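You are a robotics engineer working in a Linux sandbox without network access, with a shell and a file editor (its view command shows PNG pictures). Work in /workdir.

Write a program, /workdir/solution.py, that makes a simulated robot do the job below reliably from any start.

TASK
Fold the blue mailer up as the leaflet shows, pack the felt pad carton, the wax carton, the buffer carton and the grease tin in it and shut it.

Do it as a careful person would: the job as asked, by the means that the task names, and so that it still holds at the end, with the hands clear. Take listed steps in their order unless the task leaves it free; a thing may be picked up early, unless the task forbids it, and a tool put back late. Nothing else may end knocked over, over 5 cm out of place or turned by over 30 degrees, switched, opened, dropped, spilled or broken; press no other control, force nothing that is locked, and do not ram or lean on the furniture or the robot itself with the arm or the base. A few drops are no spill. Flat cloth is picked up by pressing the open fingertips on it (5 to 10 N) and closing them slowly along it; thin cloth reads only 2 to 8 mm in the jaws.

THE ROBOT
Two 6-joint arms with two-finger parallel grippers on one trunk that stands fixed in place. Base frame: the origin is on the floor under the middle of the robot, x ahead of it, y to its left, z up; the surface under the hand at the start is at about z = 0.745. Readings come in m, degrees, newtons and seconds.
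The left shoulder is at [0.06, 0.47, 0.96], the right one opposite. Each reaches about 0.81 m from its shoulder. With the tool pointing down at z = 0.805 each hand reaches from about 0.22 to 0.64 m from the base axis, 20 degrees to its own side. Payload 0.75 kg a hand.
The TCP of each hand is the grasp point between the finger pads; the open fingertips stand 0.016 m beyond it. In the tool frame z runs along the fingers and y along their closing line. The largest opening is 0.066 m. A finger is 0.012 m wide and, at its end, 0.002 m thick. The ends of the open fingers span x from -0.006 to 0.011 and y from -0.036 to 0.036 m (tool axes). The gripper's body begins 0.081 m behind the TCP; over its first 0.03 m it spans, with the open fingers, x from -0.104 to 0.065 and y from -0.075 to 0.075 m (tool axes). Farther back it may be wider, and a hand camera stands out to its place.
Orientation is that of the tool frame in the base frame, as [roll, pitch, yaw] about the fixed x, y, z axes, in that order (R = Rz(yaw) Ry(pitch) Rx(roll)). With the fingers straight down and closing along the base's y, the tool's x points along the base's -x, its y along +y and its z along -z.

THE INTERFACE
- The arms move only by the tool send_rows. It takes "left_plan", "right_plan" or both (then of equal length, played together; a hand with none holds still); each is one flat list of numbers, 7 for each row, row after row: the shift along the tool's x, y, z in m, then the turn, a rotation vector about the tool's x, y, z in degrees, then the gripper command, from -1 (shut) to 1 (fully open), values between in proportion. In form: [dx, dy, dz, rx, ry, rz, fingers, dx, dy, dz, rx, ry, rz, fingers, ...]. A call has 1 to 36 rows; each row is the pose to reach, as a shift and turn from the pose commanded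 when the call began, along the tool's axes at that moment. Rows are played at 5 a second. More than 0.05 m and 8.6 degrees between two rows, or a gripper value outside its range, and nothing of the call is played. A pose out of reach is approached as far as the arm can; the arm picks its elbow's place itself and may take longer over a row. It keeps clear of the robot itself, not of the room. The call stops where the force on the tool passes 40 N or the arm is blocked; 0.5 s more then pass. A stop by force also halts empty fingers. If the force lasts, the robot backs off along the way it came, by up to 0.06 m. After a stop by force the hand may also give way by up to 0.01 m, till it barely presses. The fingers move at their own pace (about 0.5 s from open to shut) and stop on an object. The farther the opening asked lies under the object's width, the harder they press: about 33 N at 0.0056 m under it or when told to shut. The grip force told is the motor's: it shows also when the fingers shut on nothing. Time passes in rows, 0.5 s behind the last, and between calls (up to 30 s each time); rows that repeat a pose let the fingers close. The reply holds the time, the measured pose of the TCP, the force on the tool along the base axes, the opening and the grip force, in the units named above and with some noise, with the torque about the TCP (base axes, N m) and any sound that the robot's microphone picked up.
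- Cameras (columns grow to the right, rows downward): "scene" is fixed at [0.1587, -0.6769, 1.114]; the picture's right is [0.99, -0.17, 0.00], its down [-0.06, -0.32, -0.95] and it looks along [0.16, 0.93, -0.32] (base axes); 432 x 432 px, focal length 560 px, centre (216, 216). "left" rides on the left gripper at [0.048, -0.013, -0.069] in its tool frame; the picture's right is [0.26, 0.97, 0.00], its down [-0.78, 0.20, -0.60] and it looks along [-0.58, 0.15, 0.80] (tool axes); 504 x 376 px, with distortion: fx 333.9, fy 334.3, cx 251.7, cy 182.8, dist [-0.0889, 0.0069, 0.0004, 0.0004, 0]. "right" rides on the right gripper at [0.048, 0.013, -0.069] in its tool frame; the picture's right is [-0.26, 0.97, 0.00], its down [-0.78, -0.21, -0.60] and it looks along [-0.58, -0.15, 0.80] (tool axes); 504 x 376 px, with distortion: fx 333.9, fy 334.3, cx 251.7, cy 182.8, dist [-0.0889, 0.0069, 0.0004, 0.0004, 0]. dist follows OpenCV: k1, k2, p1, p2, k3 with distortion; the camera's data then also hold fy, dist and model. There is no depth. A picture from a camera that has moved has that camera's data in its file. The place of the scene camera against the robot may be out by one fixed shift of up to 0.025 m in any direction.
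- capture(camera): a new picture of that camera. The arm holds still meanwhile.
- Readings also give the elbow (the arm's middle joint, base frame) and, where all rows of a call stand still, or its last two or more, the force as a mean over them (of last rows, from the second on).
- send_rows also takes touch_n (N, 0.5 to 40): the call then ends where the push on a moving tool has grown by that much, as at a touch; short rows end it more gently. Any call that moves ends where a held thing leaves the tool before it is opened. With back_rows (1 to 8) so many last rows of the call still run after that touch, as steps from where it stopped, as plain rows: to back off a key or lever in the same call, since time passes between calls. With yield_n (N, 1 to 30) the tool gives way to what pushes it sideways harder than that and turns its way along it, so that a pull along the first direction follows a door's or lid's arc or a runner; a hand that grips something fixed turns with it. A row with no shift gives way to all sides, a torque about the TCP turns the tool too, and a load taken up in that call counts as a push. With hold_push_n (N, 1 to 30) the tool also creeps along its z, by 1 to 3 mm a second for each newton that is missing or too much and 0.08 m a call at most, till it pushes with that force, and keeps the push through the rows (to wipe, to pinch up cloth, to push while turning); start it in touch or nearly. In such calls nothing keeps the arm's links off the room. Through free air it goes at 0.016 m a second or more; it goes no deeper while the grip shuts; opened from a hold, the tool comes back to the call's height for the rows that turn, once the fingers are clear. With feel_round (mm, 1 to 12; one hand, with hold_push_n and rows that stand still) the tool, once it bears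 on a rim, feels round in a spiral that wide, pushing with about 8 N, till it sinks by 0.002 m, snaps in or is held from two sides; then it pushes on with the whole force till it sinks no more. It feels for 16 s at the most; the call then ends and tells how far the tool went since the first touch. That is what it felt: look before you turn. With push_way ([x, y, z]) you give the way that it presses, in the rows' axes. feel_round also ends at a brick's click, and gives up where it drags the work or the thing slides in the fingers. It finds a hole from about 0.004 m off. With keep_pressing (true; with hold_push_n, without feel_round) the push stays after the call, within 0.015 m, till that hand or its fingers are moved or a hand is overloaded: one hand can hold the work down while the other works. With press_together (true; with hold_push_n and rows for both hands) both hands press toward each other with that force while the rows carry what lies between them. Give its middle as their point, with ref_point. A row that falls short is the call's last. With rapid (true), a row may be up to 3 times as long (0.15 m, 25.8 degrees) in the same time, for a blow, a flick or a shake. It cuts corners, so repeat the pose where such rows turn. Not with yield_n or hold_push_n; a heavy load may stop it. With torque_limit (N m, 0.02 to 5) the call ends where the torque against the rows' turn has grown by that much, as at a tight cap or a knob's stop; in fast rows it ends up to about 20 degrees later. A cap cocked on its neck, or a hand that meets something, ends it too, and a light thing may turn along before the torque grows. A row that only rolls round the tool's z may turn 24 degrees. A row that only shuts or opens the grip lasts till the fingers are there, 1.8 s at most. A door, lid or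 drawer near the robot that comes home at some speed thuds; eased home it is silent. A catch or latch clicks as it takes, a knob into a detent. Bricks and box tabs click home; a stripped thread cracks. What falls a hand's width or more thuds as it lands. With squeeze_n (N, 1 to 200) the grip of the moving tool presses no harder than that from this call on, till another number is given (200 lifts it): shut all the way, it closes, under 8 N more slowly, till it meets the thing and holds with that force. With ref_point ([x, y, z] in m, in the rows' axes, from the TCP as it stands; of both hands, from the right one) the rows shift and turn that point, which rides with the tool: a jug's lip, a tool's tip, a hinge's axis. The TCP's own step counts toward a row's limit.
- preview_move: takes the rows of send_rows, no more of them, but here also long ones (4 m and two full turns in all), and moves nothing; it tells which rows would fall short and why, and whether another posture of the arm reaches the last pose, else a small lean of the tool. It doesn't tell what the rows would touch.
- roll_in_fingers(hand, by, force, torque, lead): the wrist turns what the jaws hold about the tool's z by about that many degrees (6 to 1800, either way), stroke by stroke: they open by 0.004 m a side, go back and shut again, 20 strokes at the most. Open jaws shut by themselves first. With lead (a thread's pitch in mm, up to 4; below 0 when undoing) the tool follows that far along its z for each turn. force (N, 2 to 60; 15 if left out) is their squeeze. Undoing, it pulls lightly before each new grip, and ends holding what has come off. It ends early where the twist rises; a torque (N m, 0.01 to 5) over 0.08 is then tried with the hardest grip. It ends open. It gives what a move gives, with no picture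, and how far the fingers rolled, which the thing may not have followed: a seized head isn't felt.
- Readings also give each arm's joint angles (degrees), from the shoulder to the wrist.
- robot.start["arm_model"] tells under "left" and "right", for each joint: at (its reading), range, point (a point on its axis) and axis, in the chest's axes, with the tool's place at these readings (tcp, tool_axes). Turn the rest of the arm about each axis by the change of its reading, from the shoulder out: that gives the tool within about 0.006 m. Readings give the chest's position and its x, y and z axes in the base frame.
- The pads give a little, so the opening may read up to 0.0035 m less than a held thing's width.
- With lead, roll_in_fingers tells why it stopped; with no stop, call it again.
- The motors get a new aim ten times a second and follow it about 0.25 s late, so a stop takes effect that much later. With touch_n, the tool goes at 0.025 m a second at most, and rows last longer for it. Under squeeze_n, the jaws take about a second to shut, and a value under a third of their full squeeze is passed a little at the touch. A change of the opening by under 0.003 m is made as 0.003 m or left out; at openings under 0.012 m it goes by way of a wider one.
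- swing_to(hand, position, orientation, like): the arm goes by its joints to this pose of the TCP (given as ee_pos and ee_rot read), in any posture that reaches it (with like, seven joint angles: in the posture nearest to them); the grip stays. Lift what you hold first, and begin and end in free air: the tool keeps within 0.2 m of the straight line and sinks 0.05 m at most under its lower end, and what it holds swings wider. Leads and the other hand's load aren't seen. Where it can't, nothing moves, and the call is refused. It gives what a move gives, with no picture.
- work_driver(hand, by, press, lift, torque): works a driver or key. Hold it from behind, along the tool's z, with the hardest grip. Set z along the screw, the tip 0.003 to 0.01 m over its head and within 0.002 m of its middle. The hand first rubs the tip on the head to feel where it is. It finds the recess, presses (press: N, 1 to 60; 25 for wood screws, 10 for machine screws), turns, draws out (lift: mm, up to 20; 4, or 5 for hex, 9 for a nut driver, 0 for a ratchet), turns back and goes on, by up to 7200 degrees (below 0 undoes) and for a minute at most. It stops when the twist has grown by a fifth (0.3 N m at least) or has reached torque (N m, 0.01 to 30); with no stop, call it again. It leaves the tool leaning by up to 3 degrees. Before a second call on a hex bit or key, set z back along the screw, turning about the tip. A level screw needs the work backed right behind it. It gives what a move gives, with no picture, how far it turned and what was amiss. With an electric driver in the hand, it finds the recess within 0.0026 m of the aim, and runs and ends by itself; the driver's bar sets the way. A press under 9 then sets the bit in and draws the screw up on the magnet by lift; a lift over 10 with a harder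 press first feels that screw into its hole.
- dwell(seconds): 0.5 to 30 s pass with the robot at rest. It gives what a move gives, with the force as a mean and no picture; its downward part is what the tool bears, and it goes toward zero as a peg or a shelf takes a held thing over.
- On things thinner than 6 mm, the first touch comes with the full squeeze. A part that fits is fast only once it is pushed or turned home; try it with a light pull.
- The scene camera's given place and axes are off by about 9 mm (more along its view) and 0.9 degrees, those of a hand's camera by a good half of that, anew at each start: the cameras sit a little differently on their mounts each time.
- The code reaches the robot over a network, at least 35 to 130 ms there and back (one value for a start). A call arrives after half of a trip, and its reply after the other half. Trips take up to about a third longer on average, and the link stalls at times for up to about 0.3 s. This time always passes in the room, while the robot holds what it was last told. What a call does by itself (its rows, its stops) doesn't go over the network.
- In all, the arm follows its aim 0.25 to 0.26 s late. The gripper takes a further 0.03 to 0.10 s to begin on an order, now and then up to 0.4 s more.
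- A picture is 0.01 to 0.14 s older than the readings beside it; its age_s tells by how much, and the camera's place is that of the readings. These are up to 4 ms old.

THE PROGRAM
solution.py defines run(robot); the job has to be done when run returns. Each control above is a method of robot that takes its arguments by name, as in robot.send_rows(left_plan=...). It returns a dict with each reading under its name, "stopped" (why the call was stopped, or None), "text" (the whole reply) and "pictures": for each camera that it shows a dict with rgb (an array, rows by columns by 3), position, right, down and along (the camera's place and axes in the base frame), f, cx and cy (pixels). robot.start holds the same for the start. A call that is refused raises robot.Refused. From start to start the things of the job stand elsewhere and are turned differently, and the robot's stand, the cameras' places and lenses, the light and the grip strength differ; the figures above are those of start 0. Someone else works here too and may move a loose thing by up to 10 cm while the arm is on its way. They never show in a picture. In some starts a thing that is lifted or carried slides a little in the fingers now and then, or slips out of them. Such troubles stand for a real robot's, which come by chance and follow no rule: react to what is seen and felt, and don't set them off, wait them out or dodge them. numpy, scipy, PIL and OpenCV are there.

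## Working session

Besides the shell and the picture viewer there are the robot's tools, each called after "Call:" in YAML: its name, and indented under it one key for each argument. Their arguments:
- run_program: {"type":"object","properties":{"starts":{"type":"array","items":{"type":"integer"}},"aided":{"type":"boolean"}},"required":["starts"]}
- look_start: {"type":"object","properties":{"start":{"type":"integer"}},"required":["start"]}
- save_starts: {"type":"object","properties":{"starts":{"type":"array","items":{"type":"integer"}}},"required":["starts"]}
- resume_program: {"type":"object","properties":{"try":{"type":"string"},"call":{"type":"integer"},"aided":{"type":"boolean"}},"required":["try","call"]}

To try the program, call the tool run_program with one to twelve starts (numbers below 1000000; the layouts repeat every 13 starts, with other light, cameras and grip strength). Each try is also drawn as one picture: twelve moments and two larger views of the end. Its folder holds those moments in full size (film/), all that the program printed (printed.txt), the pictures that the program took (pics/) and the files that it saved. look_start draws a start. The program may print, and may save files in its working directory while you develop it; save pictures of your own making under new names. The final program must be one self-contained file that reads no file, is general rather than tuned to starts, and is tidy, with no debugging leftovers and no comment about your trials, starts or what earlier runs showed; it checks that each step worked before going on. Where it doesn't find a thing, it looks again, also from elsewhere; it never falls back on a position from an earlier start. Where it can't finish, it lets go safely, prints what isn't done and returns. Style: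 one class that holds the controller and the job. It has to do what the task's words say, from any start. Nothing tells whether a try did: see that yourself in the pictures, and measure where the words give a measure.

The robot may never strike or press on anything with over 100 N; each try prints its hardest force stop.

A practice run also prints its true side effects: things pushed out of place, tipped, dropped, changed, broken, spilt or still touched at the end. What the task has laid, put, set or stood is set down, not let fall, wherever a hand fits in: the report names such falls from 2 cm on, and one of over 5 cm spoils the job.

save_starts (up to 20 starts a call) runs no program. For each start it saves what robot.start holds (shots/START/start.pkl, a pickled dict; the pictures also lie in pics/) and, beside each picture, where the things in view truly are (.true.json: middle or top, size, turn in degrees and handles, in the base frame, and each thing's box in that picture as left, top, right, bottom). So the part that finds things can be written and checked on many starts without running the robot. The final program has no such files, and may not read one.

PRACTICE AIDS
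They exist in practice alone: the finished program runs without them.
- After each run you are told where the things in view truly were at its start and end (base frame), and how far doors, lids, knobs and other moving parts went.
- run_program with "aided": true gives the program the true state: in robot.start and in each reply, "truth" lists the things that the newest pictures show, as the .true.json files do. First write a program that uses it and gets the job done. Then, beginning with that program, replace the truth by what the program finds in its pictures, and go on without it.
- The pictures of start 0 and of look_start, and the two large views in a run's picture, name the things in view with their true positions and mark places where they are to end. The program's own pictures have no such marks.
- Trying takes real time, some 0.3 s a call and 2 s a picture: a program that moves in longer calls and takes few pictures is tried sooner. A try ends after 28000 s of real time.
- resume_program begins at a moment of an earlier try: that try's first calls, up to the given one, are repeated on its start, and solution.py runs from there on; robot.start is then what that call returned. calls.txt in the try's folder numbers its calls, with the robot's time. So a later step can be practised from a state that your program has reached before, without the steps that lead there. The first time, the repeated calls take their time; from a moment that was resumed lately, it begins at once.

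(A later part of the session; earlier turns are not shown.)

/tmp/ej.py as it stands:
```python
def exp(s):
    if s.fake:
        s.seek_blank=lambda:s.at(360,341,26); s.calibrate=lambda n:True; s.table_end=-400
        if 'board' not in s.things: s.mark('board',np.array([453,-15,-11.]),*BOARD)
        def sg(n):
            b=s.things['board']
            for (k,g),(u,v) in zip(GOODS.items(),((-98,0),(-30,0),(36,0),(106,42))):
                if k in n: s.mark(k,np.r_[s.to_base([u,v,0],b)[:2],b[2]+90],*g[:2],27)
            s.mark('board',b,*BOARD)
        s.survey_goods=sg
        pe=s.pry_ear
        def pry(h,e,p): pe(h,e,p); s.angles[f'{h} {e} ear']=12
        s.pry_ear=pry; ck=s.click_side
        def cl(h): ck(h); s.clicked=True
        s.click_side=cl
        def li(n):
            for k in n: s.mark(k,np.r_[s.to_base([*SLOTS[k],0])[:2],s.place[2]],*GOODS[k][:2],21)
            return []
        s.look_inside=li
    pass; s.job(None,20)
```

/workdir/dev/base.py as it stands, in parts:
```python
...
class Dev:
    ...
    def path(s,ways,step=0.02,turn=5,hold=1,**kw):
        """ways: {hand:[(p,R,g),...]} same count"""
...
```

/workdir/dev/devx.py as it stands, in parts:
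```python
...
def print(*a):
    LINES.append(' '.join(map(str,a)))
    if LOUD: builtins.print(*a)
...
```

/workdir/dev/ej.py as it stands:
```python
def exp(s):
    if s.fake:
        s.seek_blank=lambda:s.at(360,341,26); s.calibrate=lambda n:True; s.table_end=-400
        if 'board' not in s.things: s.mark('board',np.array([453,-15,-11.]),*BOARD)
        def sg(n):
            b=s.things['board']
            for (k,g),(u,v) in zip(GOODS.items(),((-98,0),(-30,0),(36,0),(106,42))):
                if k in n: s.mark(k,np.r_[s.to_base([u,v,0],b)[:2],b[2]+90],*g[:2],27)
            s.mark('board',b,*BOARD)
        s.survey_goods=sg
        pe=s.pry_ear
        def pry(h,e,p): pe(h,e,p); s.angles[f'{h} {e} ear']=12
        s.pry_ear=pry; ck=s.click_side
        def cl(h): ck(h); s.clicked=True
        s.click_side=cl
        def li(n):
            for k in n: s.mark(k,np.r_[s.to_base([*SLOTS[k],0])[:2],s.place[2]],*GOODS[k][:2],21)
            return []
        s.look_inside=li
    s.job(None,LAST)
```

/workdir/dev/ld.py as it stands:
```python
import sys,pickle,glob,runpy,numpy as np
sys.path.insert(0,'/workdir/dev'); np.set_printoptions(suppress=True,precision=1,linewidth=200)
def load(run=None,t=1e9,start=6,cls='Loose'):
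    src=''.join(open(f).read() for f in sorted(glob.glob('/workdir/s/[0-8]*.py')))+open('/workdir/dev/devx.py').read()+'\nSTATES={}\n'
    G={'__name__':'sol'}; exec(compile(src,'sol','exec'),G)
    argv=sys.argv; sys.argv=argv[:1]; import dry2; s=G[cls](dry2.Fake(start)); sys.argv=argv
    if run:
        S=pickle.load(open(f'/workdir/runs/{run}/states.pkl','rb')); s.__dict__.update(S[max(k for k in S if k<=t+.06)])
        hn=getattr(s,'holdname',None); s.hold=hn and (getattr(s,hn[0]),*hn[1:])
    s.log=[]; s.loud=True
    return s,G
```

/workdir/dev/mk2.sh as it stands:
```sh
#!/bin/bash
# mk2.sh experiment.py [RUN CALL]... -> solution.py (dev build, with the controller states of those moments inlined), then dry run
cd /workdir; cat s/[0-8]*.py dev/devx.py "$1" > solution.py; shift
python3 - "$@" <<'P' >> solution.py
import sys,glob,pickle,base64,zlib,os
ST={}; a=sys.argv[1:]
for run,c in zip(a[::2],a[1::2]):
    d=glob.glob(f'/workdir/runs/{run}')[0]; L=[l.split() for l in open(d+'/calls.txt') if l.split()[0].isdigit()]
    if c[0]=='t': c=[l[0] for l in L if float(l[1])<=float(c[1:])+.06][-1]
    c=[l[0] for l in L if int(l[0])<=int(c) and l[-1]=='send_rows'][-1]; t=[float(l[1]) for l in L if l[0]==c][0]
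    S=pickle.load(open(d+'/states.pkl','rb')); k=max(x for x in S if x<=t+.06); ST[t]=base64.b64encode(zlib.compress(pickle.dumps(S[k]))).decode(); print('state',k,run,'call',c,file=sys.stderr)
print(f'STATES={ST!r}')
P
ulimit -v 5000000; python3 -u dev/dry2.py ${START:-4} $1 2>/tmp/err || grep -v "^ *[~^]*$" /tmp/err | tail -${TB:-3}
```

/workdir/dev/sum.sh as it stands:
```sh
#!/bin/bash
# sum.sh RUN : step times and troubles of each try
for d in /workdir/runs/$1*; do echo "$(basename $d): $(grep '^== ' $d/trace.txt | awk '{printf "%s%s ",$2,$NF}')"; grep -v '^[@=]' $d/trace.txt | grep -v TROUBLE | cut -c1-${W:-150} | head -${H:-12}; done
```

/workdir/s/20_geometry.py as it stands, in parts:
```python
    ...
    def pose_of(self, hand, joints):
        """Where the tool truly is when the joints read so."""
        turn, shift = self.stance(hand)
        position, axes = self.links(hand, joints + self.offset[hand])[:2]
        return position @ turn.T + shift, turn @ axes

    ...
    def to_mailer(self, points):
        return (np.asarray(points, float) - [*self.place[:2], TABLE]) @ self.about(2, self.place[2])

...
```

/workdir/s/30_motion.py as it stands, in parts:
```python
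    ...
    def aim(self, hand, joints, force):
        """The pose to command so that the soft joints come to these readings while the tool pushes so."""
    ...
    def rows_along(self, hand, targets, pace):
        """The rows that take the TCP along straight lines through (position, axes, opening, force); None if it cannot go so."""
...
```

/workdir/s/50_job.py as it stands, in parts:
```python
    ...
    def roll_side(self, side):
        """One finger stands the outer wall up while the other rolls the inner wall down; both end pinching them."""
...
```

Call:
run_program:
  starts: [9,10,11,12]
  aided: true

```text
start 9: the program ran to its end; ended at 132 s after 82 calls; force stops 0; side effects: none; picture: runs/117_start9/film.png
truly, at the start (base frame, m): blue mailer middle [0.261, 0.257, 0.746], turned -102.0 degrees; felt pad carton middle [0.467, -0.118, 0.763], turned -102.0 degrees; blue mailer inside top [0.265, 0.256, 0.748], turned -102.0 degrees; wax carton middle [0.4, -0.104, 0.763], turned -102.0 degrees; buffer carton middle [0.336, -0.09, 0.763], turned -102.0 degrees; grease tin middle [0.259, -0.117, 0.763], turned -102.0 degrees; blue mailer back wall middle [0.353, 0.237, 0.746], turned to -0.0 degrees (shut 90.0, open 0.0); blue mailer lid middle [0.444, 0.218, 0.746], turned to -0.0 degrees (shut 90.0, open 0.0); spares board middle [0.371, -0.098, 0.749], turned -102.0 degrees; blue mailer right back ear middle [0.326, 0.113, 0.746], turned to 0.0 degrees (shut 90.0, open 0.0); blue mailer right lid wing middle [0.421, 0.104, 0.746], turned to 0.0 degrees (shut 90.0, open 0.0); blue mailer left back ear middle [0.378, 0.362, 0.746], turned to 0.0 degrees (shut 90.0, open 0.0); blue mailer right outer wall middle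 [0.233, 0.124, 0.746], turned to 0.0 degrees (shut 90.0, open 0.0); blue mailer left lid wing middle [0.468, 0.332, 0.746], turned to 0.0 degrees (shut 90.0, open 0.0); blue mailer right inner wall middle [0.219, 0.054, 0.746], turned to 0.0 degrees (shut 90.0, open 0.0); blue mailer tuck flap middle [0.531, 0.2, 0.746], turned to -0.0 degrees (shut 90.0, open 0.0)
truly, at the end (base frame, m): blue mailer middle [0.261, 0.257, 0.746], turned -102.0 degrees; felt pad carton middle [0.467, -0.118, 0.763], turned -102.0 degrees; blue mailer inside top [0.265, 0.256, 0.748], turned -102.0 degrees; wax carton middle [0.4, -0.104, 0.763], turned -102.0 degrees; buffer carton middle [0.336, -0.09, 0.763], turned -102.0 degrees; grease tin middle [0.259, -0.117, 0.763], turned -102.0 degrees; blue mailer front wall middle [0.17, 0.276, 0.746], turned to 0.0 degrees (shut 90.0, open 0.0); blue mailer right outer wall middle [0.233, 0.124, 0.746], turned to 0.0 degrees (shut 90.0, open 0.0); blue mailer right wall top middle [0.226, 0.089, 0.746], turned to 0.0 degrees (shut 90.0, open 0.0); blue mailer right inner wall middle [0.219, 0.054, 0.746], turned to 0.0 degrees (shut 90.0, open 0.0); blue mailer right back ear middle [0.326, 0.113, 0.746], turned to 0.0 degrees (shut 90.0, open 0.0); blue mailer back wall middle [0.353, 0.237, 0.746], turned to -0.0 degrees (shut 90.0, open 0.0); blue mailer left front ear middle [0.197, 0.401, 0.746], turned to -0.0 degrees (shut 90.0, open 0.0); blue mailer left outer wall middle [0.289, 0.39, 0.746], turned to 0.0 degrees (shut 90.0, open 0.0); blue mailer right lid wing middle [0.421, 0.104, 0.746], turned to 0.0 degrees (shut 90.0, open 0.0); blue mailer left wall top middle [0.297, 0.425, 0.746], turned to 0.0 degrees (shut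 90.0, open 0.0)
truly, parts that move: blue mailer back wall turns from 90 (shut) to 0 (open) degrees: -0 at the start, -0 to -0 on the way, -0 at the end; blue mailer lid turns from 90 (shut) to 0 (open) degrees: -0 at the start, -0 to -0 on the way, -0 at the end; blue mailer right back ear turns from 90 (shut) to 0 (open) degrees: 0 at the start, 0 to 0 on the way, 0 at the end; blue mailer right lid wing turns from 90 (shut) to 0 (open) degrees: 0 at the start, 0 to 0 on the way, 0 at the end; blue mailer left back ear turns from 90 (shut) to 0 (open) degrees: 0 at the start, 0 to 0 on the way, 0 at the end; blue mailer right outer wall turns from 90 (shut) to 0 (open) degrees: 0 at the start, 0 to 0 on the way, 0 at the end; blue mailer left lid wing turns from 90 (shut) to 0 (open) degrees: 0 at the start, 0 to 0 on the way, 0 at the end; blue mailer right inner wall turns from 90 (shut) to 0 (open) degrees: 0 at the start, 0 to 0 on the way, 0 at the end

start 10: the program ran to its end; ended at 1102 s after 599 calls; force stops 0; side effects: none; picture: runs/117_start10/film.png
truly, at the start (base frame, m): blue mailer middle [0.286, 0.108, 0.746], turned -69.0 degrees; felt pad carton middle [0.572, -0.287, 0.763], turned -109.0 degrees; blue mailer inside top [0.29, 0.109, 0.748], turned -69.0 degrees; wax carton middle [0.507, -0.266, 0.763], turned -109.0 degrees; buffer carton middle [0.444, -0.245, 0.763], turned -109.0 degrees; grease tin middle [0.365, -0.262, 0.763], turned -109.0 degrees; spares board middle [0.479, -0.256, 0.749], turned -109.0 degrees; blue mailer right outer wall middle [0.335, -0.019, 0.746], turned to 0.0 degrees (shut 90.0, open 0.0); blue mailer right back ear middle [0.418, 0.022, 0.746], turned to 0.0 degrees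 (shut 90.0, open 0.0); blue mailer right wall top middle [0.348, -0.052, 0.746], turned to 0.0 degrees (shut 90.0, open 0.0); blue mailer back wall middle [0.374, 0.142, 0.746], turned to -0.0 degrees (shut 90.0, open 0.0); blue mailer right inner wall middle [0.36, -0.085, 0.746], turned to 0.0 degrees (shut 90.0, open 0.0); blue mailer right front ear middle [0.245, -0.044, 0.746], turned to -0.0 degrees (shut 90.0, open 0.0); blue mailer front wall middle [0.198, 0.074, 0.746], turned to 0.0 degrees (shut 90.0, open 0.0); blue mailer right lid wing middle [0.502, 0.067, 0.746], turned to 0.0 degrees (shut 90.0, open 0.0); blue mailer lid middle [0.46, 0.175, 0.746], turned to -0.0 degrees (shut 90.0, open 0.0)
truly, at the end (base frame, m): blue mailer middle [0.385, 0.135, 0.746], turned -57.0 degrees; felt pad carton middle [0.572, -0.287, 0.763], turned -109.0 degrees; blue mailer inside top [0.389, 0.137, 0.748], turned -57.0 degrees; wax carton middle [0.507, -0.266, 0.763], turned -109.0 degrees; buffer carton middle [0.444, -0.245, 0.763], turned -109.0 degrees; grease tin middle [0.365, -0.262, 0.763], turned -109.0 degrees; blue mailer tuck flap middle [0.484, 0.199, 0.953], turned to 0.0 degrees (shut 90.0, open 0.0); blue mailer lid middle [0.465, 0.186, 0.867], turned to -0.2 degrees (shut 90.0, open 0.0); blue mailer left lid wing middle [0.401, 0.284, 0.868], turned to 1.0 degrees (shut 90.0, open 0.0); blue mailer right inner wall middle [0.466, 0.01, 0.826], turned to 4.9 degrees (shut 90.0, open 0.0); blue mailer right lid wing middle [0.528, 0.089, 0.868], turned to 1.2 degrees (shut 90.0, open 0.0); blue mailer right wall top middle [0.469, 0.006, 0.791], turned to 53.1 degrees (shut 90.0, open 0.0); blue mailer right front ear middle [0.406, 0.028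, 0.782], turned to 88.0 degrees (shut 90.0, open 0.0); spares board middle [0.479, -0.256, 0.749], turned -109.0 degrees; blue mailer left back ear middle [0.363, 0.253, 0.783], turned to 65.5 degrees (shut 90.0, open 0.0); blue mailer right outer wall middle [0.455, 0.027, 0.767], turned to 39.4 degrees (shut 90.0, open 0.0)
truly, parts that move: blue mailer right outer wall turns from 90 (shut) to 0 (open) degrees: 0 at the start, 0 to 90.4 on the way, 39.4 at the end; blue mailer right back ear turns from 90 (shut) to 0 (open) degrees: 0 at the start, -9.4 to 144.8 on the way, 74.9 at the end; blue mailer right wall top turns from 90 (shut) to 0 (open) degrees: 0 at the start, 0 to 97.8 on the way, 53.1 at the end; blue mailer back wall turns from 90 (shut) to 0 (open) degrees: -0 at the start, -0 to 147.2 on the way, 92.2 at the end; blue mailer right inner wall turns from 90 (shut) to 0 (open) degrees: 0 at the start, -0.1 to 21.3 on the way, 4.9 at the end; blue mailer right front ear turns from 90 (shut) to 0 (open) degrees: -0 at the start, -9.9 to 170.6 on the way, 88 at the end; blue mailer front wall turns from 90 (shut) to 0 (open) degrees: 0 at the start, 0 to 148.3 on the way, 78.8 at the end; blue mailer right lid wing turns from 90 (shut) to 0 (open) degrees: 0 at the start, 0 to 3.1 on the way, 1.2 at the end
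 M385,135,33 rwt=53

start 11: the program ran to its end; ended at 1088 s after 619 calls; force stops 0; side effects: none; picture: runs/117_start11/film.png
truly, at the start (base frame, m): blue mailer middle [0.374, 0.177, 0.746], turned -72.0 degrees; felt pad carton middle [0.335, -0.14, 0.763], turned 88.0 degrees; blue mailer inside top [0.378, 0.178, 0.748], turned -72.0 degrees; wax carton middle [0.403, -0.142, 0.763], turned 88.0 degrees; buffer carton middle [0.469, -0.145, 0.763], turned 88.0 degrees; grease tin middle [0.54, -0.105, 0.763], turned 88.0 degrees; blue mailer back wall middle [0.464, 0.206, 0.746], turned to -0.0 degrees (shut 90.0, open 0.0); blue mailer front wall middle [0.285, 0.148, 0.746], turned to 0.0 degrees (shut 90.0, open 0.0); spares board middle [0.433, -0.143, 0.749], turned 88.0 degrees; blue mailer left outer wall middle [0.332, 0.306, 0.746], turned to 0.0 degrees (shut 90.0, open 0.0); blue mailer right front ear middle [0.326, 0.027, 0.746], turned to -0.0 degrees (shut 90.0, open 0.0); blue mailer right outer wall middle [0.417, 0.048, 0.746], turned to 0.0 degrees (shut 90.0, open 0.0); blue mailer right inner wall middle [0.439, -0.02, 0.746], turned to 0.0 degrees (shut 90.0, open 0.0); blue mailer left back ear middle [0.423, 0.327, 0.746], turned to 0.0 degrees (shut 90.0, open 0.0); blue mailer left front ear middle [0.246, 0.269, 0.746], turned to -0.0 degrees (shut 90.0, open 0.0); blue mailer right wall top middle [0.428, 0.014, 0.746], turned to 0.0 degrees (shut 90.0, open 0.0)
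truly, at the end (base frame, m): blue mailer middle [0.368, 0.125, 0.746], turned -65.0 degrees; felt pad carton middle [0.315, -0.172, 0.763], turned 82.0 degrees; blue mailer inside top [0.372, 0.127, 0.748], turned -65.0 degrees; wax carton middle [0.382, -0.182, 0.763], turned 82.0 degrees; buffer carton middle [0.506, -0.223, 0.763], turned 81.0 degrees; grease tin middle [0.523, -0.157, 0.763], turned 83.0 degrees; blue mailer tuck flap middle [0.477, 0.177, 0.952], turned to 0.0 degrees (shut 90.0, open 0.0); blue mailer lid middle [0.455, 0.166, 0.867], turned to -0.4 degrees (shut 90.0, open 0.0); blue mailer left lid wing middle [0.405, 0.271, 0.868], turned to 1.2 degrees (shut 90.0, open 0.0); blue mailer right inner wall middle [0.432, -0.009, 0.827], turned to -0.7 degrees (shut 90.0, open 0.0); spares board middle [0.412, -0.186, 0.749], turned 82.0 degrees; blue mailer right wall top middle [0.434, -0.012, 0.792], turned to 56.0 degrees (shut 90.0, open 0.0); blue mailer right lid wing middle [0.504, 0.061, 0.868], turned to 1.1 degrees (shut 90.0, open 0.0); blue mailer right front ear middle [0.375, 0.016, 0.783], turned to 86.4 degrees (shut 90.0, open 0.0); blue mailer left back ear middle [0.362, 0.245, 0.783], turned to 66.4 degrees (shut 90.0, open 0.0); blue mailer right outer wall middle [0.423, 0.01, 0.768], turned to 40.7 degrees (shut 90.0, open 0.0)
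truly, parts that move: blue mailer back wall turns from 90 (shut) to 0 (open) degrees: -0 at the start, -0 to 146.6 on the way, 74.4 at the end; blue mailer front wall turns from 90 (shut) to 0 (open) degrees: 0 at the start, 0 to 148.3 on the way, 78.4 at the end; blue mailer left outer wall turns from 90 (shut) to 0 (open) degrees: 0 at the start, 0 to 3.9 on the way, 0.6 at the end; blue mailer right front ear turns from 90 (shut) to 0 (open) degrees: -0 at the start, -9.7 to 167.5 on the way, 86.4 at the end; blue mailer right outer wall turns from 90 (shut) to 0 (open) degrees: 0 at the start, 0 to 90.4 on the way, 40.7 at the end; blue mailer right inner wall turns from 90 (shut) to 0 (open) degrees: 0 at the start, -1.9 to 9.2 on the way, -0.7 at the end; blue mailer left back ear turns from 90 (shut) to 0 (open) degrees: 0 at the start, -29.4 to 146.3 on the way, 66.4 at the end; blue mailer left front ear turns from 90 (shut) to 0 (open) degrees: -0 at the start, -33.1 to 164.1 on the way, 84.8 at the end
 M368,125,25

start 12: the program ran to its end; ended at 401 s after 224 calls; force stops 3, the hardest at 48 N; side effects: spares kit was pushed out of place; picture: runs/117_start12/film.png
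truly, at the start (base frame, m): blue mailer middle [0.431, 0.313, 0.746], turned -71.0 degrees; felt pad carton middle [0.464, -0.048, 0.763], turned 46.0 degrees; blue mailer inside top [0.435, 0.315, 0.748], turned -71.0 degrees; wax carton middle [0.513, -0.095, 0.763], turned 46.0 degrees; buffer carton middle [0.56, -0.141, 0.763], turned 46.0 degrees; grease tin middle [0.64, -0.159, 0.763], turned 46.0 degrees; blue mailer right front ear middle [0.385, 0.163, 0.746], turned to -0.0 degrees (shut 90.0, open 0.0); blue mailer front wall middle [0.342, 0.283, 0.746], turned to 0.0 degrees (shut 90.0, open 0.0); blue mailer right outer wall middle [0.475, 0.185, 0.746], turned to 0.0 degrees (shut 90.0, open 0.0); blue mailer right wall top middle [0.487, 0.151, 0.746], turned to 0.0 degrees (shut 90.0, open 0.0); blue mailer right inner wall middle [0.499, 0.117, 0.746], turned to 0.0 degrees (shut 90.0, open 0.0); blue mailer left front ear middle [0.302, 0.404, 0.746], turned to -0.0 degrees (shut 90.0, open 0.0); blue mailer right back ear middle [0.56, 0.223, 0.746], turned to 0.0 degrees (shut 90.0, open 0.0); blue mailer back wall middle [0.52, 0.344, 0.746], turned to -0.0 degrees (shut 90.0, open 0.0); blue mailer left outer wall middle [0.387, 0.442, 0.746], turned to 0.0 degrees (shut 90.0, open 0.0)
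truly, at the end (base frame, m): blue mailer middle [0.334, 0.179, 0.747], turned -64.0 degrees; felt pad carton middle [0.428, -0.193, 0.763], turned 40.0 degrees; blue mailer inside top [0.338, 0.181, 0.748], turned -64.0 degrees; wax carton middle [0.472, -0.245, 0.763], turned 40.0 degrees; buffer carton middle [0.515, -0.295, 0.763], turned 40.0 degrees; grease tin middle [0.593, -0.32, 0.763], turned 41.0 degrees; blue mailer left lid wing middle [0.451, 0.366, 0.747], turned to 0.1 degrees (shut 90.0, open 0.0); blue mailer left back ear middle [0.361, 0.334, 0.747], turned to 0.0 degrees (shut 90.0, open 0.0); blue mailer lid middle [0.501, 0.261, 0.747], turned to 0.0 degrees (shut 90.0, open 0.0); blue mailer tuck flap middle [0.581, 0.3, 0.747], turned to 0.0 degrees (shut 90.0, open 0.0); blue mailer back wall middle [0.418, 0.22, 0.747], turned to -0.0 degrees (shut 90.0, open 0.0); blue mailer left wall top middle [0.258, 0.333, 0.747], turned to -0.0 degrees (shut 90.0, open 0.0); blue mailer left outer wall middle [0.274, 0.301, 0.747], turned to 0.0 degrees (shut 90.0, open 0.0); blue mailer left inner wall middle [0.243, 0.365, 0.746], turned to -0.0 degrees (shut 90.0, open 0.0); blue mailer right lid wing middle [0.553, 0.157, 0.747], turned to 0.0 degrees (shut 90.0, open 0.0); blue mailer right inner wall middle [0.425, -0.007, 0.747], turned to 0.0 degrees (shut 90.0, open 0.0)
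truly, parts that move: blue mailer right front ear turns from 90 (shut) to 0 (open) degrees: -0 at the start, -0 to -0 on the way, 0 at the end; blue mailer front wall turns from 90 (shut) to 0 (open) degrees: 0 at the start, 0 to 0 on the way, 0 at the end; blue mailer right outer wall turns from 90 (shut) to 0 (open) degrees: 0 at the start, 0 to 0 on the way, -0 at the end; blue mailer right wall top turns from 90 (shut) to 0 (open) degrees: 0 at the start, 0 to 0 on the way, -0 at the end; blue mailer right inner wall turns from 90 (shut) to 0 (open) degrees: 0 at the start, 0 to 0 on the way, 0 at the end; blue mailer left front ear turns from 90 (shut) to 0 (open) degrees: -0 at the start, -0 to -0 on the way, -0 at the end; blue mailer right back ear turns from 90 (shut) to 0 (open) degrees: 0 at the start, 0 to 0.1 on the way, 0.1 at the end; blue mailer back wall turns from 90 (shut) to 0 (open) degrees: -0 at the start, -0 to -0 on the way, -0 at the end
```

```bash
cd /workdir; dev/sum.sh 117
```

```text
117_start10: -1@0 0@283 1@382 2@501 3@567 4@590 5@650 6@672 7@701 8@742 
right side locked: the right arm was stopped: stopped in row 15 (right hand): the arm was blocked; the commanded pose is now the measured one
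   at lock_side:1537 roll_side:1188 follow:1730 follow:370 play:1727 play:328
right side locked: the right arm was stopped: stopped in row 15 (right hand): the arm was blocked; the commanded pose is now the measured one
   at lock_side:1537 roll_side:1188 follow:1730 follow:370 play:1727 play:328
right side locked: the right arm was stopped: stopped in row 15 (right hand): the arm was blocked; the commanded pose is now the measured one
   at lock_side:1537 roll_side:1188 follow:1730 follow:370 play:1727 play:328
right side locked: the right arm was stopped: stopped in row 15 (right hand): the arm was blocked; the commanded pose is now the measured one
   at lock_side:1537 roll_side:1188 follow:1730 follow:370 play:1727 play:328
right side locked: the right arm was stopped: stopped in row 15 (right hand): the arm was blocked; the commanded pose is now the measured one
   at lock_side:1537 roll_side:1188 follow:1730 follow:370 play:1727 play:328
ERR no success in 5 tries
 M385,135,33 rwt=53
117_start11: -1@0 0@276 1@370 2@486 3@561 4@582 5@637 6@661 7@689 8@730 
right side locked: the right arm was stopped: stopped in row 15 (right hand): the arm was blocked; the commanded pose is now the measured one
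   at lock_side:1537 roll_side:1188 follow:1730 follow:370 play:1727 play:328
right side locked: the right arm was stopped: stopped in row 15 (right hand): the arm was blocked; the commanded pose is now the measured one
   at lock_side:1537 roll_side:1188 follow:1730 follow:370 play:1727 play:328
right side locked: the right arm was stopped: stopped in row 15 (right hand): the arm was blocked; the commanded pose is now the measured one
   at lock_side:1537 roll_side:1188 follow:1730 follow:370 play:1727 play:328
right side locked: the right arm was stopped: stopped in row 15 (right hand): the arm was blocked; the commanded pose is now the measured one
   at lock_side:1537 roll_side:1188 follow:1730 follow:370 play:1727 play:328
right side locked: the right arm was stopped: stopped in row 15 (right hand): the arm was blocked; the commanded pose is now the measured one
   at lock_side:1537 roll_side:1188 follow:1730 follow:370 play:1727 play:328
ERR no success in 5 tries
 M368,125,25
117_start12: -1@0 
blank laid out: the left arm was stopped: stopped in row 6 (left hand): the force on the tool passed its limit at 40 N (the readings are from after th
   at lay_out:1485 shift_blank:1466 turn_blank:999 follow:1730 follow:370 play:1727 play:328
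blank laid out: the left arm was stopped: stopped in row 5 (left hand): the force on the tool passed its limit at 47 N (the readings are from after th
   at lay_out:1485 shift_blank:1466 turn_blank:999 follow:1730 follow:370 play:1727 play:328
blank laid out: the left arm was stopped: stopped in row 4 (left hand): the force on the tool passed its limit at 48 N (the readings are from after th
   at lay_out:1485 shift_blank:1466 turn_blank:999 follow:1730 follow:370 play:1727 play:328
ERR no success in 3 tries

117_start9: -1@0 
blank laid out: it found no way there; nothing moved
   at lay_out:1472 take_bearings:1428 calibrate:749 travel:502 play:1727 play:326 anchor:334 swing:340 call:68 _answer:54
the left hand could not draw back: it found no way there; nothing moved
the right hand could not draw back: it found no way there; nothing moved
blank laid out: it found no way there; nothing moved
   at lay_out:1472 take_bearings:1428 calibrate:749 travel:502 play:1727 play:326 anchor:334 swing:340 call:68 _answer:54
the left hand could not draw back: it found no way there; nothing moved
the right hand could not draw back: it found no way there; nothing moved
blank laid out: it found no way there; nothing moved
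   at lay_out:1472 take_bearings:1428 calibrate:749 travel:502 play:1727 play:326 anchor:334 swing:340 call:68 _answer:54
the left hand could not draw back: the left arm was stopped: out of reach
ERR no success in 3 tries
```

```bash
cd /workdir
for s in 10 11; do awk '/^== 8 /,0' runs/117_start$s/trace.txt | cut -c1-130 | head -13; done; cut -c1-130 runs/117_start12/trace.txt | head -24; cut -c1-130 runs/117_start9/trace.txt | head -4; head -40 runs/117_start9/calls.txt | awk '{printf "%s:%s:%s ",$1,$2,substr($4,1,3)}'
```

```text
== 8 right side locked @742
@750 obs30 0.09 377,127,26 e3,-1,-1 rwt=57(53)
@766 obs31 0.08 378,127,27 e4,-3,-0 row=43 rwt=53? riw=2?
@775 obs32 0.11 377,124,27 e4,-2,0 fw=81? rwt=52(47) riw=2(6)
@782 obs33 0.08 378,123,27 e5,-3,0 rwt=52(47) riw=2(6)
@784.1 astride l 51,112,56 e -1,1,-0 F -2,4,4 w44.0  M373,126,27 riw=6 fw=79 rwt=47
@785.9 pinch l 52,112,56 e 0,0,-0 F -2,4,2 w2.0  M374,126,27 lbe=72
@789.0 upright l 26,113,40 e 1,2,-4 F 2,5,19 w2.0  M377,127,28 lfe=86 bw=92
@790 obs34 0.11 380,126,28 e3,-1,-0 riw=2(6)
right side locked: the right arm was stopped: stopped in row 15 (right hand): the arm was blocked; the commanded pose is now the m
   TROUBLE @799.2  M381,134,30 rwt=51 riw=4 row=41 rbe=88 rfe=88
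   at lock_side:1537 roll_side:1188 follow:1730 follow:370 play:1727 play:328
@819 obs35 0.08 383,131,31 e3,-2,-0 fw=78? bw=75 row=41? rwt=56(51) riw=0(5)
== 8 right side locked @730
@736 obs30 0.09 378,129,28 e6,6,1
@751 obs31 0.08 377,129,28 e5,6,1 row=44 rwt=53(49) riw=-3(0)
@760 obs32 0.09 379,128,28 e5,5,0 fw=80? rbe=79(75)
@768 obs33 0.07 380,128,28 e6,5,0
@770.5 astride l 50,111,57 e -2,-0,1 F -2,6,4 w44.0  M374,123,28 lw=1 riw=0 fw=79 rwt=49 rfe=87
@772.1 pinch l 50,111,57 e -1,-0,0 F -2,6,1 w2.0  M374,122,27 lbe=72 bw=60
@775.1 upright l 25,112,40 e -0,1,-4 F 2,5,18 w2.0  M377,123,29 lbe=71 bw=92
@777 obs34 0.11 383,130,29 e6,7,0
right side locked: the right arm was stopped: stopped in row 15 (right hand): the arm was blocked; the commanded pose is now the m
   TROUBLE @787.0  M379,128,30 rwt=54 riw=-2 row=42 rbe=88
   at lock_side:1537 roll_side:1188 follow:1730 follow:370 play:1727 play:328
@805 obs35 0.10 385,134,31 e6,6,0 bw=74 row=43 rwt=55 riw=-3
== -1 blank laid out @0
@78 cal s3 l6 l6 l5 l3 r4 r3 r4 r4 s3 [-0.6 -0.1 -1.3  0.2  0.5] [ 0.5  0.   0.6 -0.3  0. ]
@88 board [ 533. -120.  136.] end -551 boar[-1. -4.] felt[-0. -2.] wax [-1. -3.] buff[ 1. -5.] grea[ 0. -6.]
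@98 board [ 489. -272.  130.] end -551 boar[-2. -4.] felt[-2. -2.] wax [-2. -3.] buff[-2. -5.] grea[-2. -6.]
@104 obs0 0.08 434,311,18 e3,-2,-1
@120 obs1 0.09 361,214,26 e2,-2,-1
@132 obs2 0.11 333,187,29 e2,-2,-1
@141.2 floor 0.2 l 203,162,0 e 3,-1,1 F -4,2,4 w0.0  M331,189,30
blank laid out: the left arm was stopped: stopped in row 6 (left hand): the force on the tool passed its limit at 40 N (the readin
   TROUBLE @144.4  M334,179,26
   at lay_out:1485 shift_blank:1466 turn_blank:999 follow:1730 follow:370 play:1727 play:328
@229 cal s3 l6 l6 l6 l4 r4 r4 r4 r4 s3 s3 l6 l4 l-4 l-4 r-5 r-4 r-3 r-5 s3 [-0.8 -1.5 -0.3  0.   0.6] [ 0.8  1.4 -0.  -0.2  0.1]
@246 board [ 488. -274.  130.] end -551 boar[-3. -6.] felt[-0. -1.] wax [-1. -2.] buff[-2. -4.] grea[-1. -6.]
@252 obs3 0.09 337,176,26 e3,-3,-0
@266.9 floor 0.1 l 201,162,0 e 1,-1,1 F -5,4,9 w0.0 
blank laid out: the left arm was stopped: stopped in row 5 (left hand): the force on the tool passed its limit at 47 N (the readin
   TROUBLE @269.8 
   at lay_out:1485 shift_blank:1466 turn_blank:999 follow:1730 follow:370 play:1727 play:328
@353 cal s3 l6 l6 l6 l4 r4 r4 r4 r4 s3 s3 l6 l4 l-4 l-4 r-5 r-4 r-3 r-5 s3 s3 l3 l3 l-5 l-4 r-3 r5 r3 r5 s3 [-0.5 -1.4 -0.2  0.   
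@371 board [ 488. -274.  130.] end -551 boar[-3. -6.] felt[-1. -1.] wax [-1. -2.] buff[-2. -4.] grea[-3. -6.]
@376 obs4 0.09 337,176,26 e3,-3,-0
@391.3 floor 0.5 l 197,164,0 e -3,1,2 F -5,4,15 w0.0 
blank laid out: the left arm was stopped: stopped in row 4 (left hand): the force on the tool passed its limit at 48 N (the readin
   TROUBLE @394.1 
== -1 blank laid out @0
@88 cal s3 l3 l3 l3 l3 r15 r37 r29 r11 s3 [-0.4  0.7  0.6  0.1 -0. ] [ 0.3 -0.6 -1.2 -1.2 -0. ]
blank laid out: it found no way there; nothing moved
   TROUBLE @110.9  M261,257,-12
1:0.3:cap 2:0.5:cap 3:1.2:cap 4:6.8:sen 5:6.9:cap 6:11.2:sen 7:15.5:sen 8:17.3:sen 9:17.4:cap 10:20.9:sen 11:24.1:sen 12:27.4:sen 13:30.7:sen 14:33.9:sen 15:36.1:sen 16:36.2:cap 17:40.3:sen 18:44.1:sen 19:45.6:sen 20:45.7:cap 21:48.3:sen 22:52.9:sen 23:53.2:cap 24:56.8:sen 25:60.5:sen 26:62.5:sen 27:62.6:cap 28:66.9:sen 29:69.5:sen 30:69.6:cap 31:73.3:sen 32:76.8:sen 33:80.2:sen 34:84.0:sen 35:84.2:cap 36:87.7:sen 37:87.9:cap 38:91.1:cap 39:91.3:cap 40:92.0:cap 
```

```bash
cd /workdir && python3 - <<'E'
import pickle,cv2,numpy as np
ims=[]
for r,i in (('117_start10',0),('117_start9',0),('117_start12',0)):
    C=pickle.load(open(f'runs/{r}/caps.pkl','rb')); ims.append(C[i]['pic']['rgb'][:,:,::-1])
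cv2.imwrite('/tmp/a.png',(255*(np.hstack(ims)/255.)**.7).astype(np.uint8))
E
```

```text
(no output)
```

View /tmp/a.png

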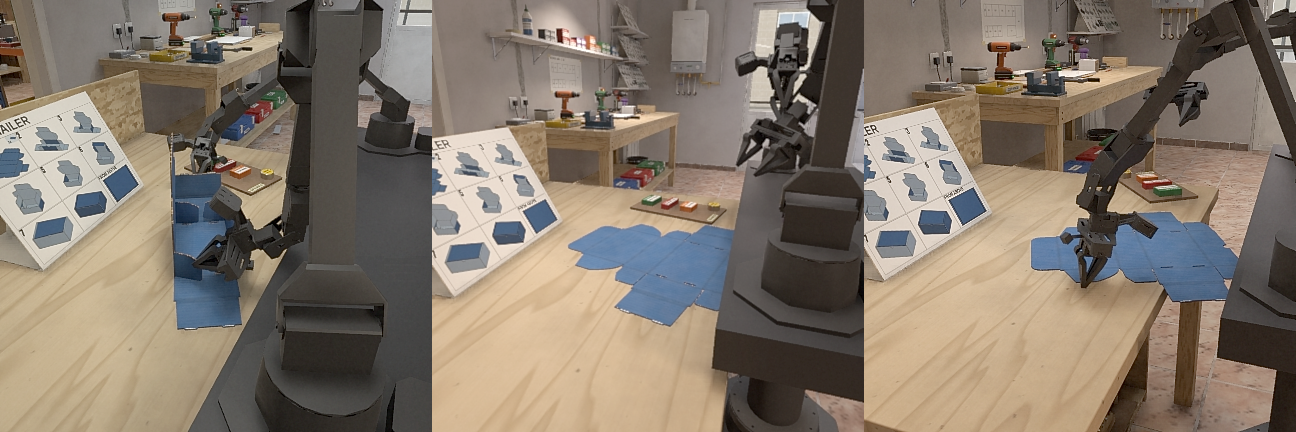

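```bash
cd /workdir; cat > /tmp/q.py <<'E'
import sys; sys.path.insert(0,'/workdir/dev')
from ld import *
for run,t0,t1 in (('117_start10',790.3,799.3),('114_start3',1033,1040)):
    s,G=load(run,t0); s.pinch=lambda *a:None; W=[]
    M=G['MailerPacker']
    def fol(h,T,pace=12,rest=1): W.append(M.rows_along(s,h,T,pace))
    s.follow=fol; s.travel=lambda h,t,rest=1:(s.joints.__setitem__(h,t[4]),s.opening.__setitem__(h,t[2]))
    s.roll_side('right'); R=W[0]
    for i in (10,12,13,14,15,16,18):
        q,o,f=R[i]; p,A=s.pose_of('right',q); pa=s.aim('right',q,f)[0]-s.aim('right',q,0*f)[0]
        print(i+1,q.round(),s.to_mailer(p+A@[2,0,16]).round(),'ff',pa.round())
    s,G=load(run,t1); q=s.joints['right']; p,A=s.pose_of('right',q); print('stop',q.round(),s.to_mailer(p+A@[2,0,16]).round(),s.offset['right'].round(1))
E
python3 /tmp/q.py; awk '$2>789 && $2<802{printf "%s:%s:%s ",$1,$2,substr($4,1,3)}' runs/117_start10/calls.txt; python3 - <<'E'
import pickle
print(pickle.load(open('/workdir/runs/117_start10/caps.pkl','rb'))[0]['read']['text'][:900])
E
```

```text
choose r q5 60 cost 24 gap 24 35 39 39 38 35 28 23 20 19 14 | 78/56/97 78/56/97 63/22/116 -22/11/-158
11 [ 37.  52.  75.  73.  54. -27.] [ -12. -113.   52.] ff [-7.  5.  1.]
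13 [ 39.  52.  74.  73.  53. -26.] [-12. -98.  52.] ff [-10.   7.   2.]
14 [ 40.  52.  73.  71.  51. -24.] [-12. -92.  51.] ff [-15.  10.   2.]
15 [ 41.  52.  72.  69.  50. -22.] [-12. -85.  51.] ff [-20.  13.   3.]
16 [ 42.  52.  71.  63.  48. -17.] [-12. -83.  47.] ff [-18.  11.   1.]
17 [ 44.  51.  70.  57.  47. -12.] [-12. -82.  44.] ff [-16.   9.  -2.]
19 [46. 52. 67. 43. 46.  0.] [-12. -80.  36.] ff [-13.   6.  -5.]
stop [ 32.  53.  71.  71.  54. -25.] [  17. -169.   54.] [ 0.6  0.1 -0.4 -1.7 -0.2 -2.7]
choose r q5 64 cost 79 gap 24 40 39 29 15 10 4 4 4 4 4 | 78/56/97 78/56/97 43/28/133 -11/20/-168 rw:b[-117   10  -92] 5 lid:b[-117    4  -92] 5
11 [ 37.  53.  73.  73.  57. -36.] [ -12. -113.   52.] ff [-7.  5.  1.]
13 [ 38.  53.  72.  73.  56. -34.] [-12. -98.  52.] ff [-10.   7.   1.]
14 [ 39.  53.  71.  71.  55. -32.] [-12. -92.  51.] ff [-15.  10.   2.]
15 [ 40.  53.  70.  69.  54. -30.] [-12. -85.  51.] ff [-20.  14.   3.]
16 [ 42.  51.  74.  67.  47. -30.] [-12. -83.  47.] ff [-18.  11.   1.]
17 [ 44.  49.  76.  65.  41. -28.] [-12. -82.  44.] ff [-17.   9.  -2.]
19 [ 47.  48.  77.  50.  34. -16.] [-12. -80.  36.] ff [-13.   6.  -5.]
stop [ 28.  49.  76.  69.  64. -38.] [ -12. -190.   73.] [ 1.1 -0.3 -0.2 -2.6 -3.   6.6]
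390:790.5:sen 391:790.6:cap 392:790.8:cap 393:794.0:sen 394:797.5:sen 395:798.4:swi 396:799.2:swi 397:799.3:cap 398:800.2:swi 399:801.6:sen time_s: 799.2
left_ee_pos: [0.3368, 0.2379, 0.7985]
left_ee_rot: [175.0, 59.9, -175.7]
left_force: [-0.4, 0.4, -0.3]
left_moment: [-0.06, 0.17, -0.04]
left_width: 0.002
left_finger_force: 25.4
left_joint angles: [67.9, 30.6, 0.0, 134.1, -92.8, 58.0, 159.3]
left_elbow: [0.137, 0.281, 1.188]
right_ee_pos: [0.4817, -0.0288, 0.8133]
right_ee_rot: [123.4, 3.5, -169.8]
right_force: [5.1, 3.7, -1.2]
right_moment: [-0.05, 0.0, 0.14]
right_width: 0.0655
right_finger_force: 0.0
right_joint angles: [31.8, 53.2, 0.0, 71.2, 71.0, 53.9, -25.1]
right_elbow: [0.2939, -0.3251, 1.092]
chest position: [0.0002, -0.0001, 0.96]
chest axes: [[1.0, 0.0, 0.0], [0.0, 1.0, 0.0], [0.0, 0.0, 1.0]]
stops so far: 1
```

```bash
cd /workdir && ls && wc -l s/*.py && cat dev/final.py && cat dev/j.sh
```

```text
dev
pics
runs
s
shots
solution.py
start0
   70 s/00_head.py
   33 s/10_init.py
  164 s/20_geometry.py
  122 s/30_motion.py
  129 s/40_plan.py
  263 s/45_vision.py
  103 s/47_goods.py
  480 s/50_job.py
  310 s/60_steps.py
 1674 total
import glob,re
src=''.join(open(f).read() for f in sorted(glob.glob('/workdir/s/[0-8]*.py')))
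src=re.sub(r'(?m)^ *self\.(show|note\w*)\(.*\)\n','',src)
src=src.replace('    def note(self, *what):\n        pass\n','')
src=re.sub(r'\n{3,}(?=    )','\n\n',src).rstrip()+'\n\n\ndef run(robot):\n    MailerPacker(robot).run()\n'
compile(src,'s','exec'); open('/workdir/solution.py','w').write(src); print(src.count('\n'),'lines')
#!/bin/bash
# j.sh LAST [RUN [CALL]] : job build up to step LAST; PRE = python lines run before the job; NODRY skips the dry run
cd /workdir; (sed "s/    s.job(None,LAST)/    ${PRE:-pass}; s.job(${FIRST:-None},$1)/" dev/ej.py) > /tmp/ej.py; dev/mk2.sh /tmp/ej.py "${@:2}" > /tmp/o.txt; tail -${N:-1} /tmp/o.txt | cut -c1-190
```

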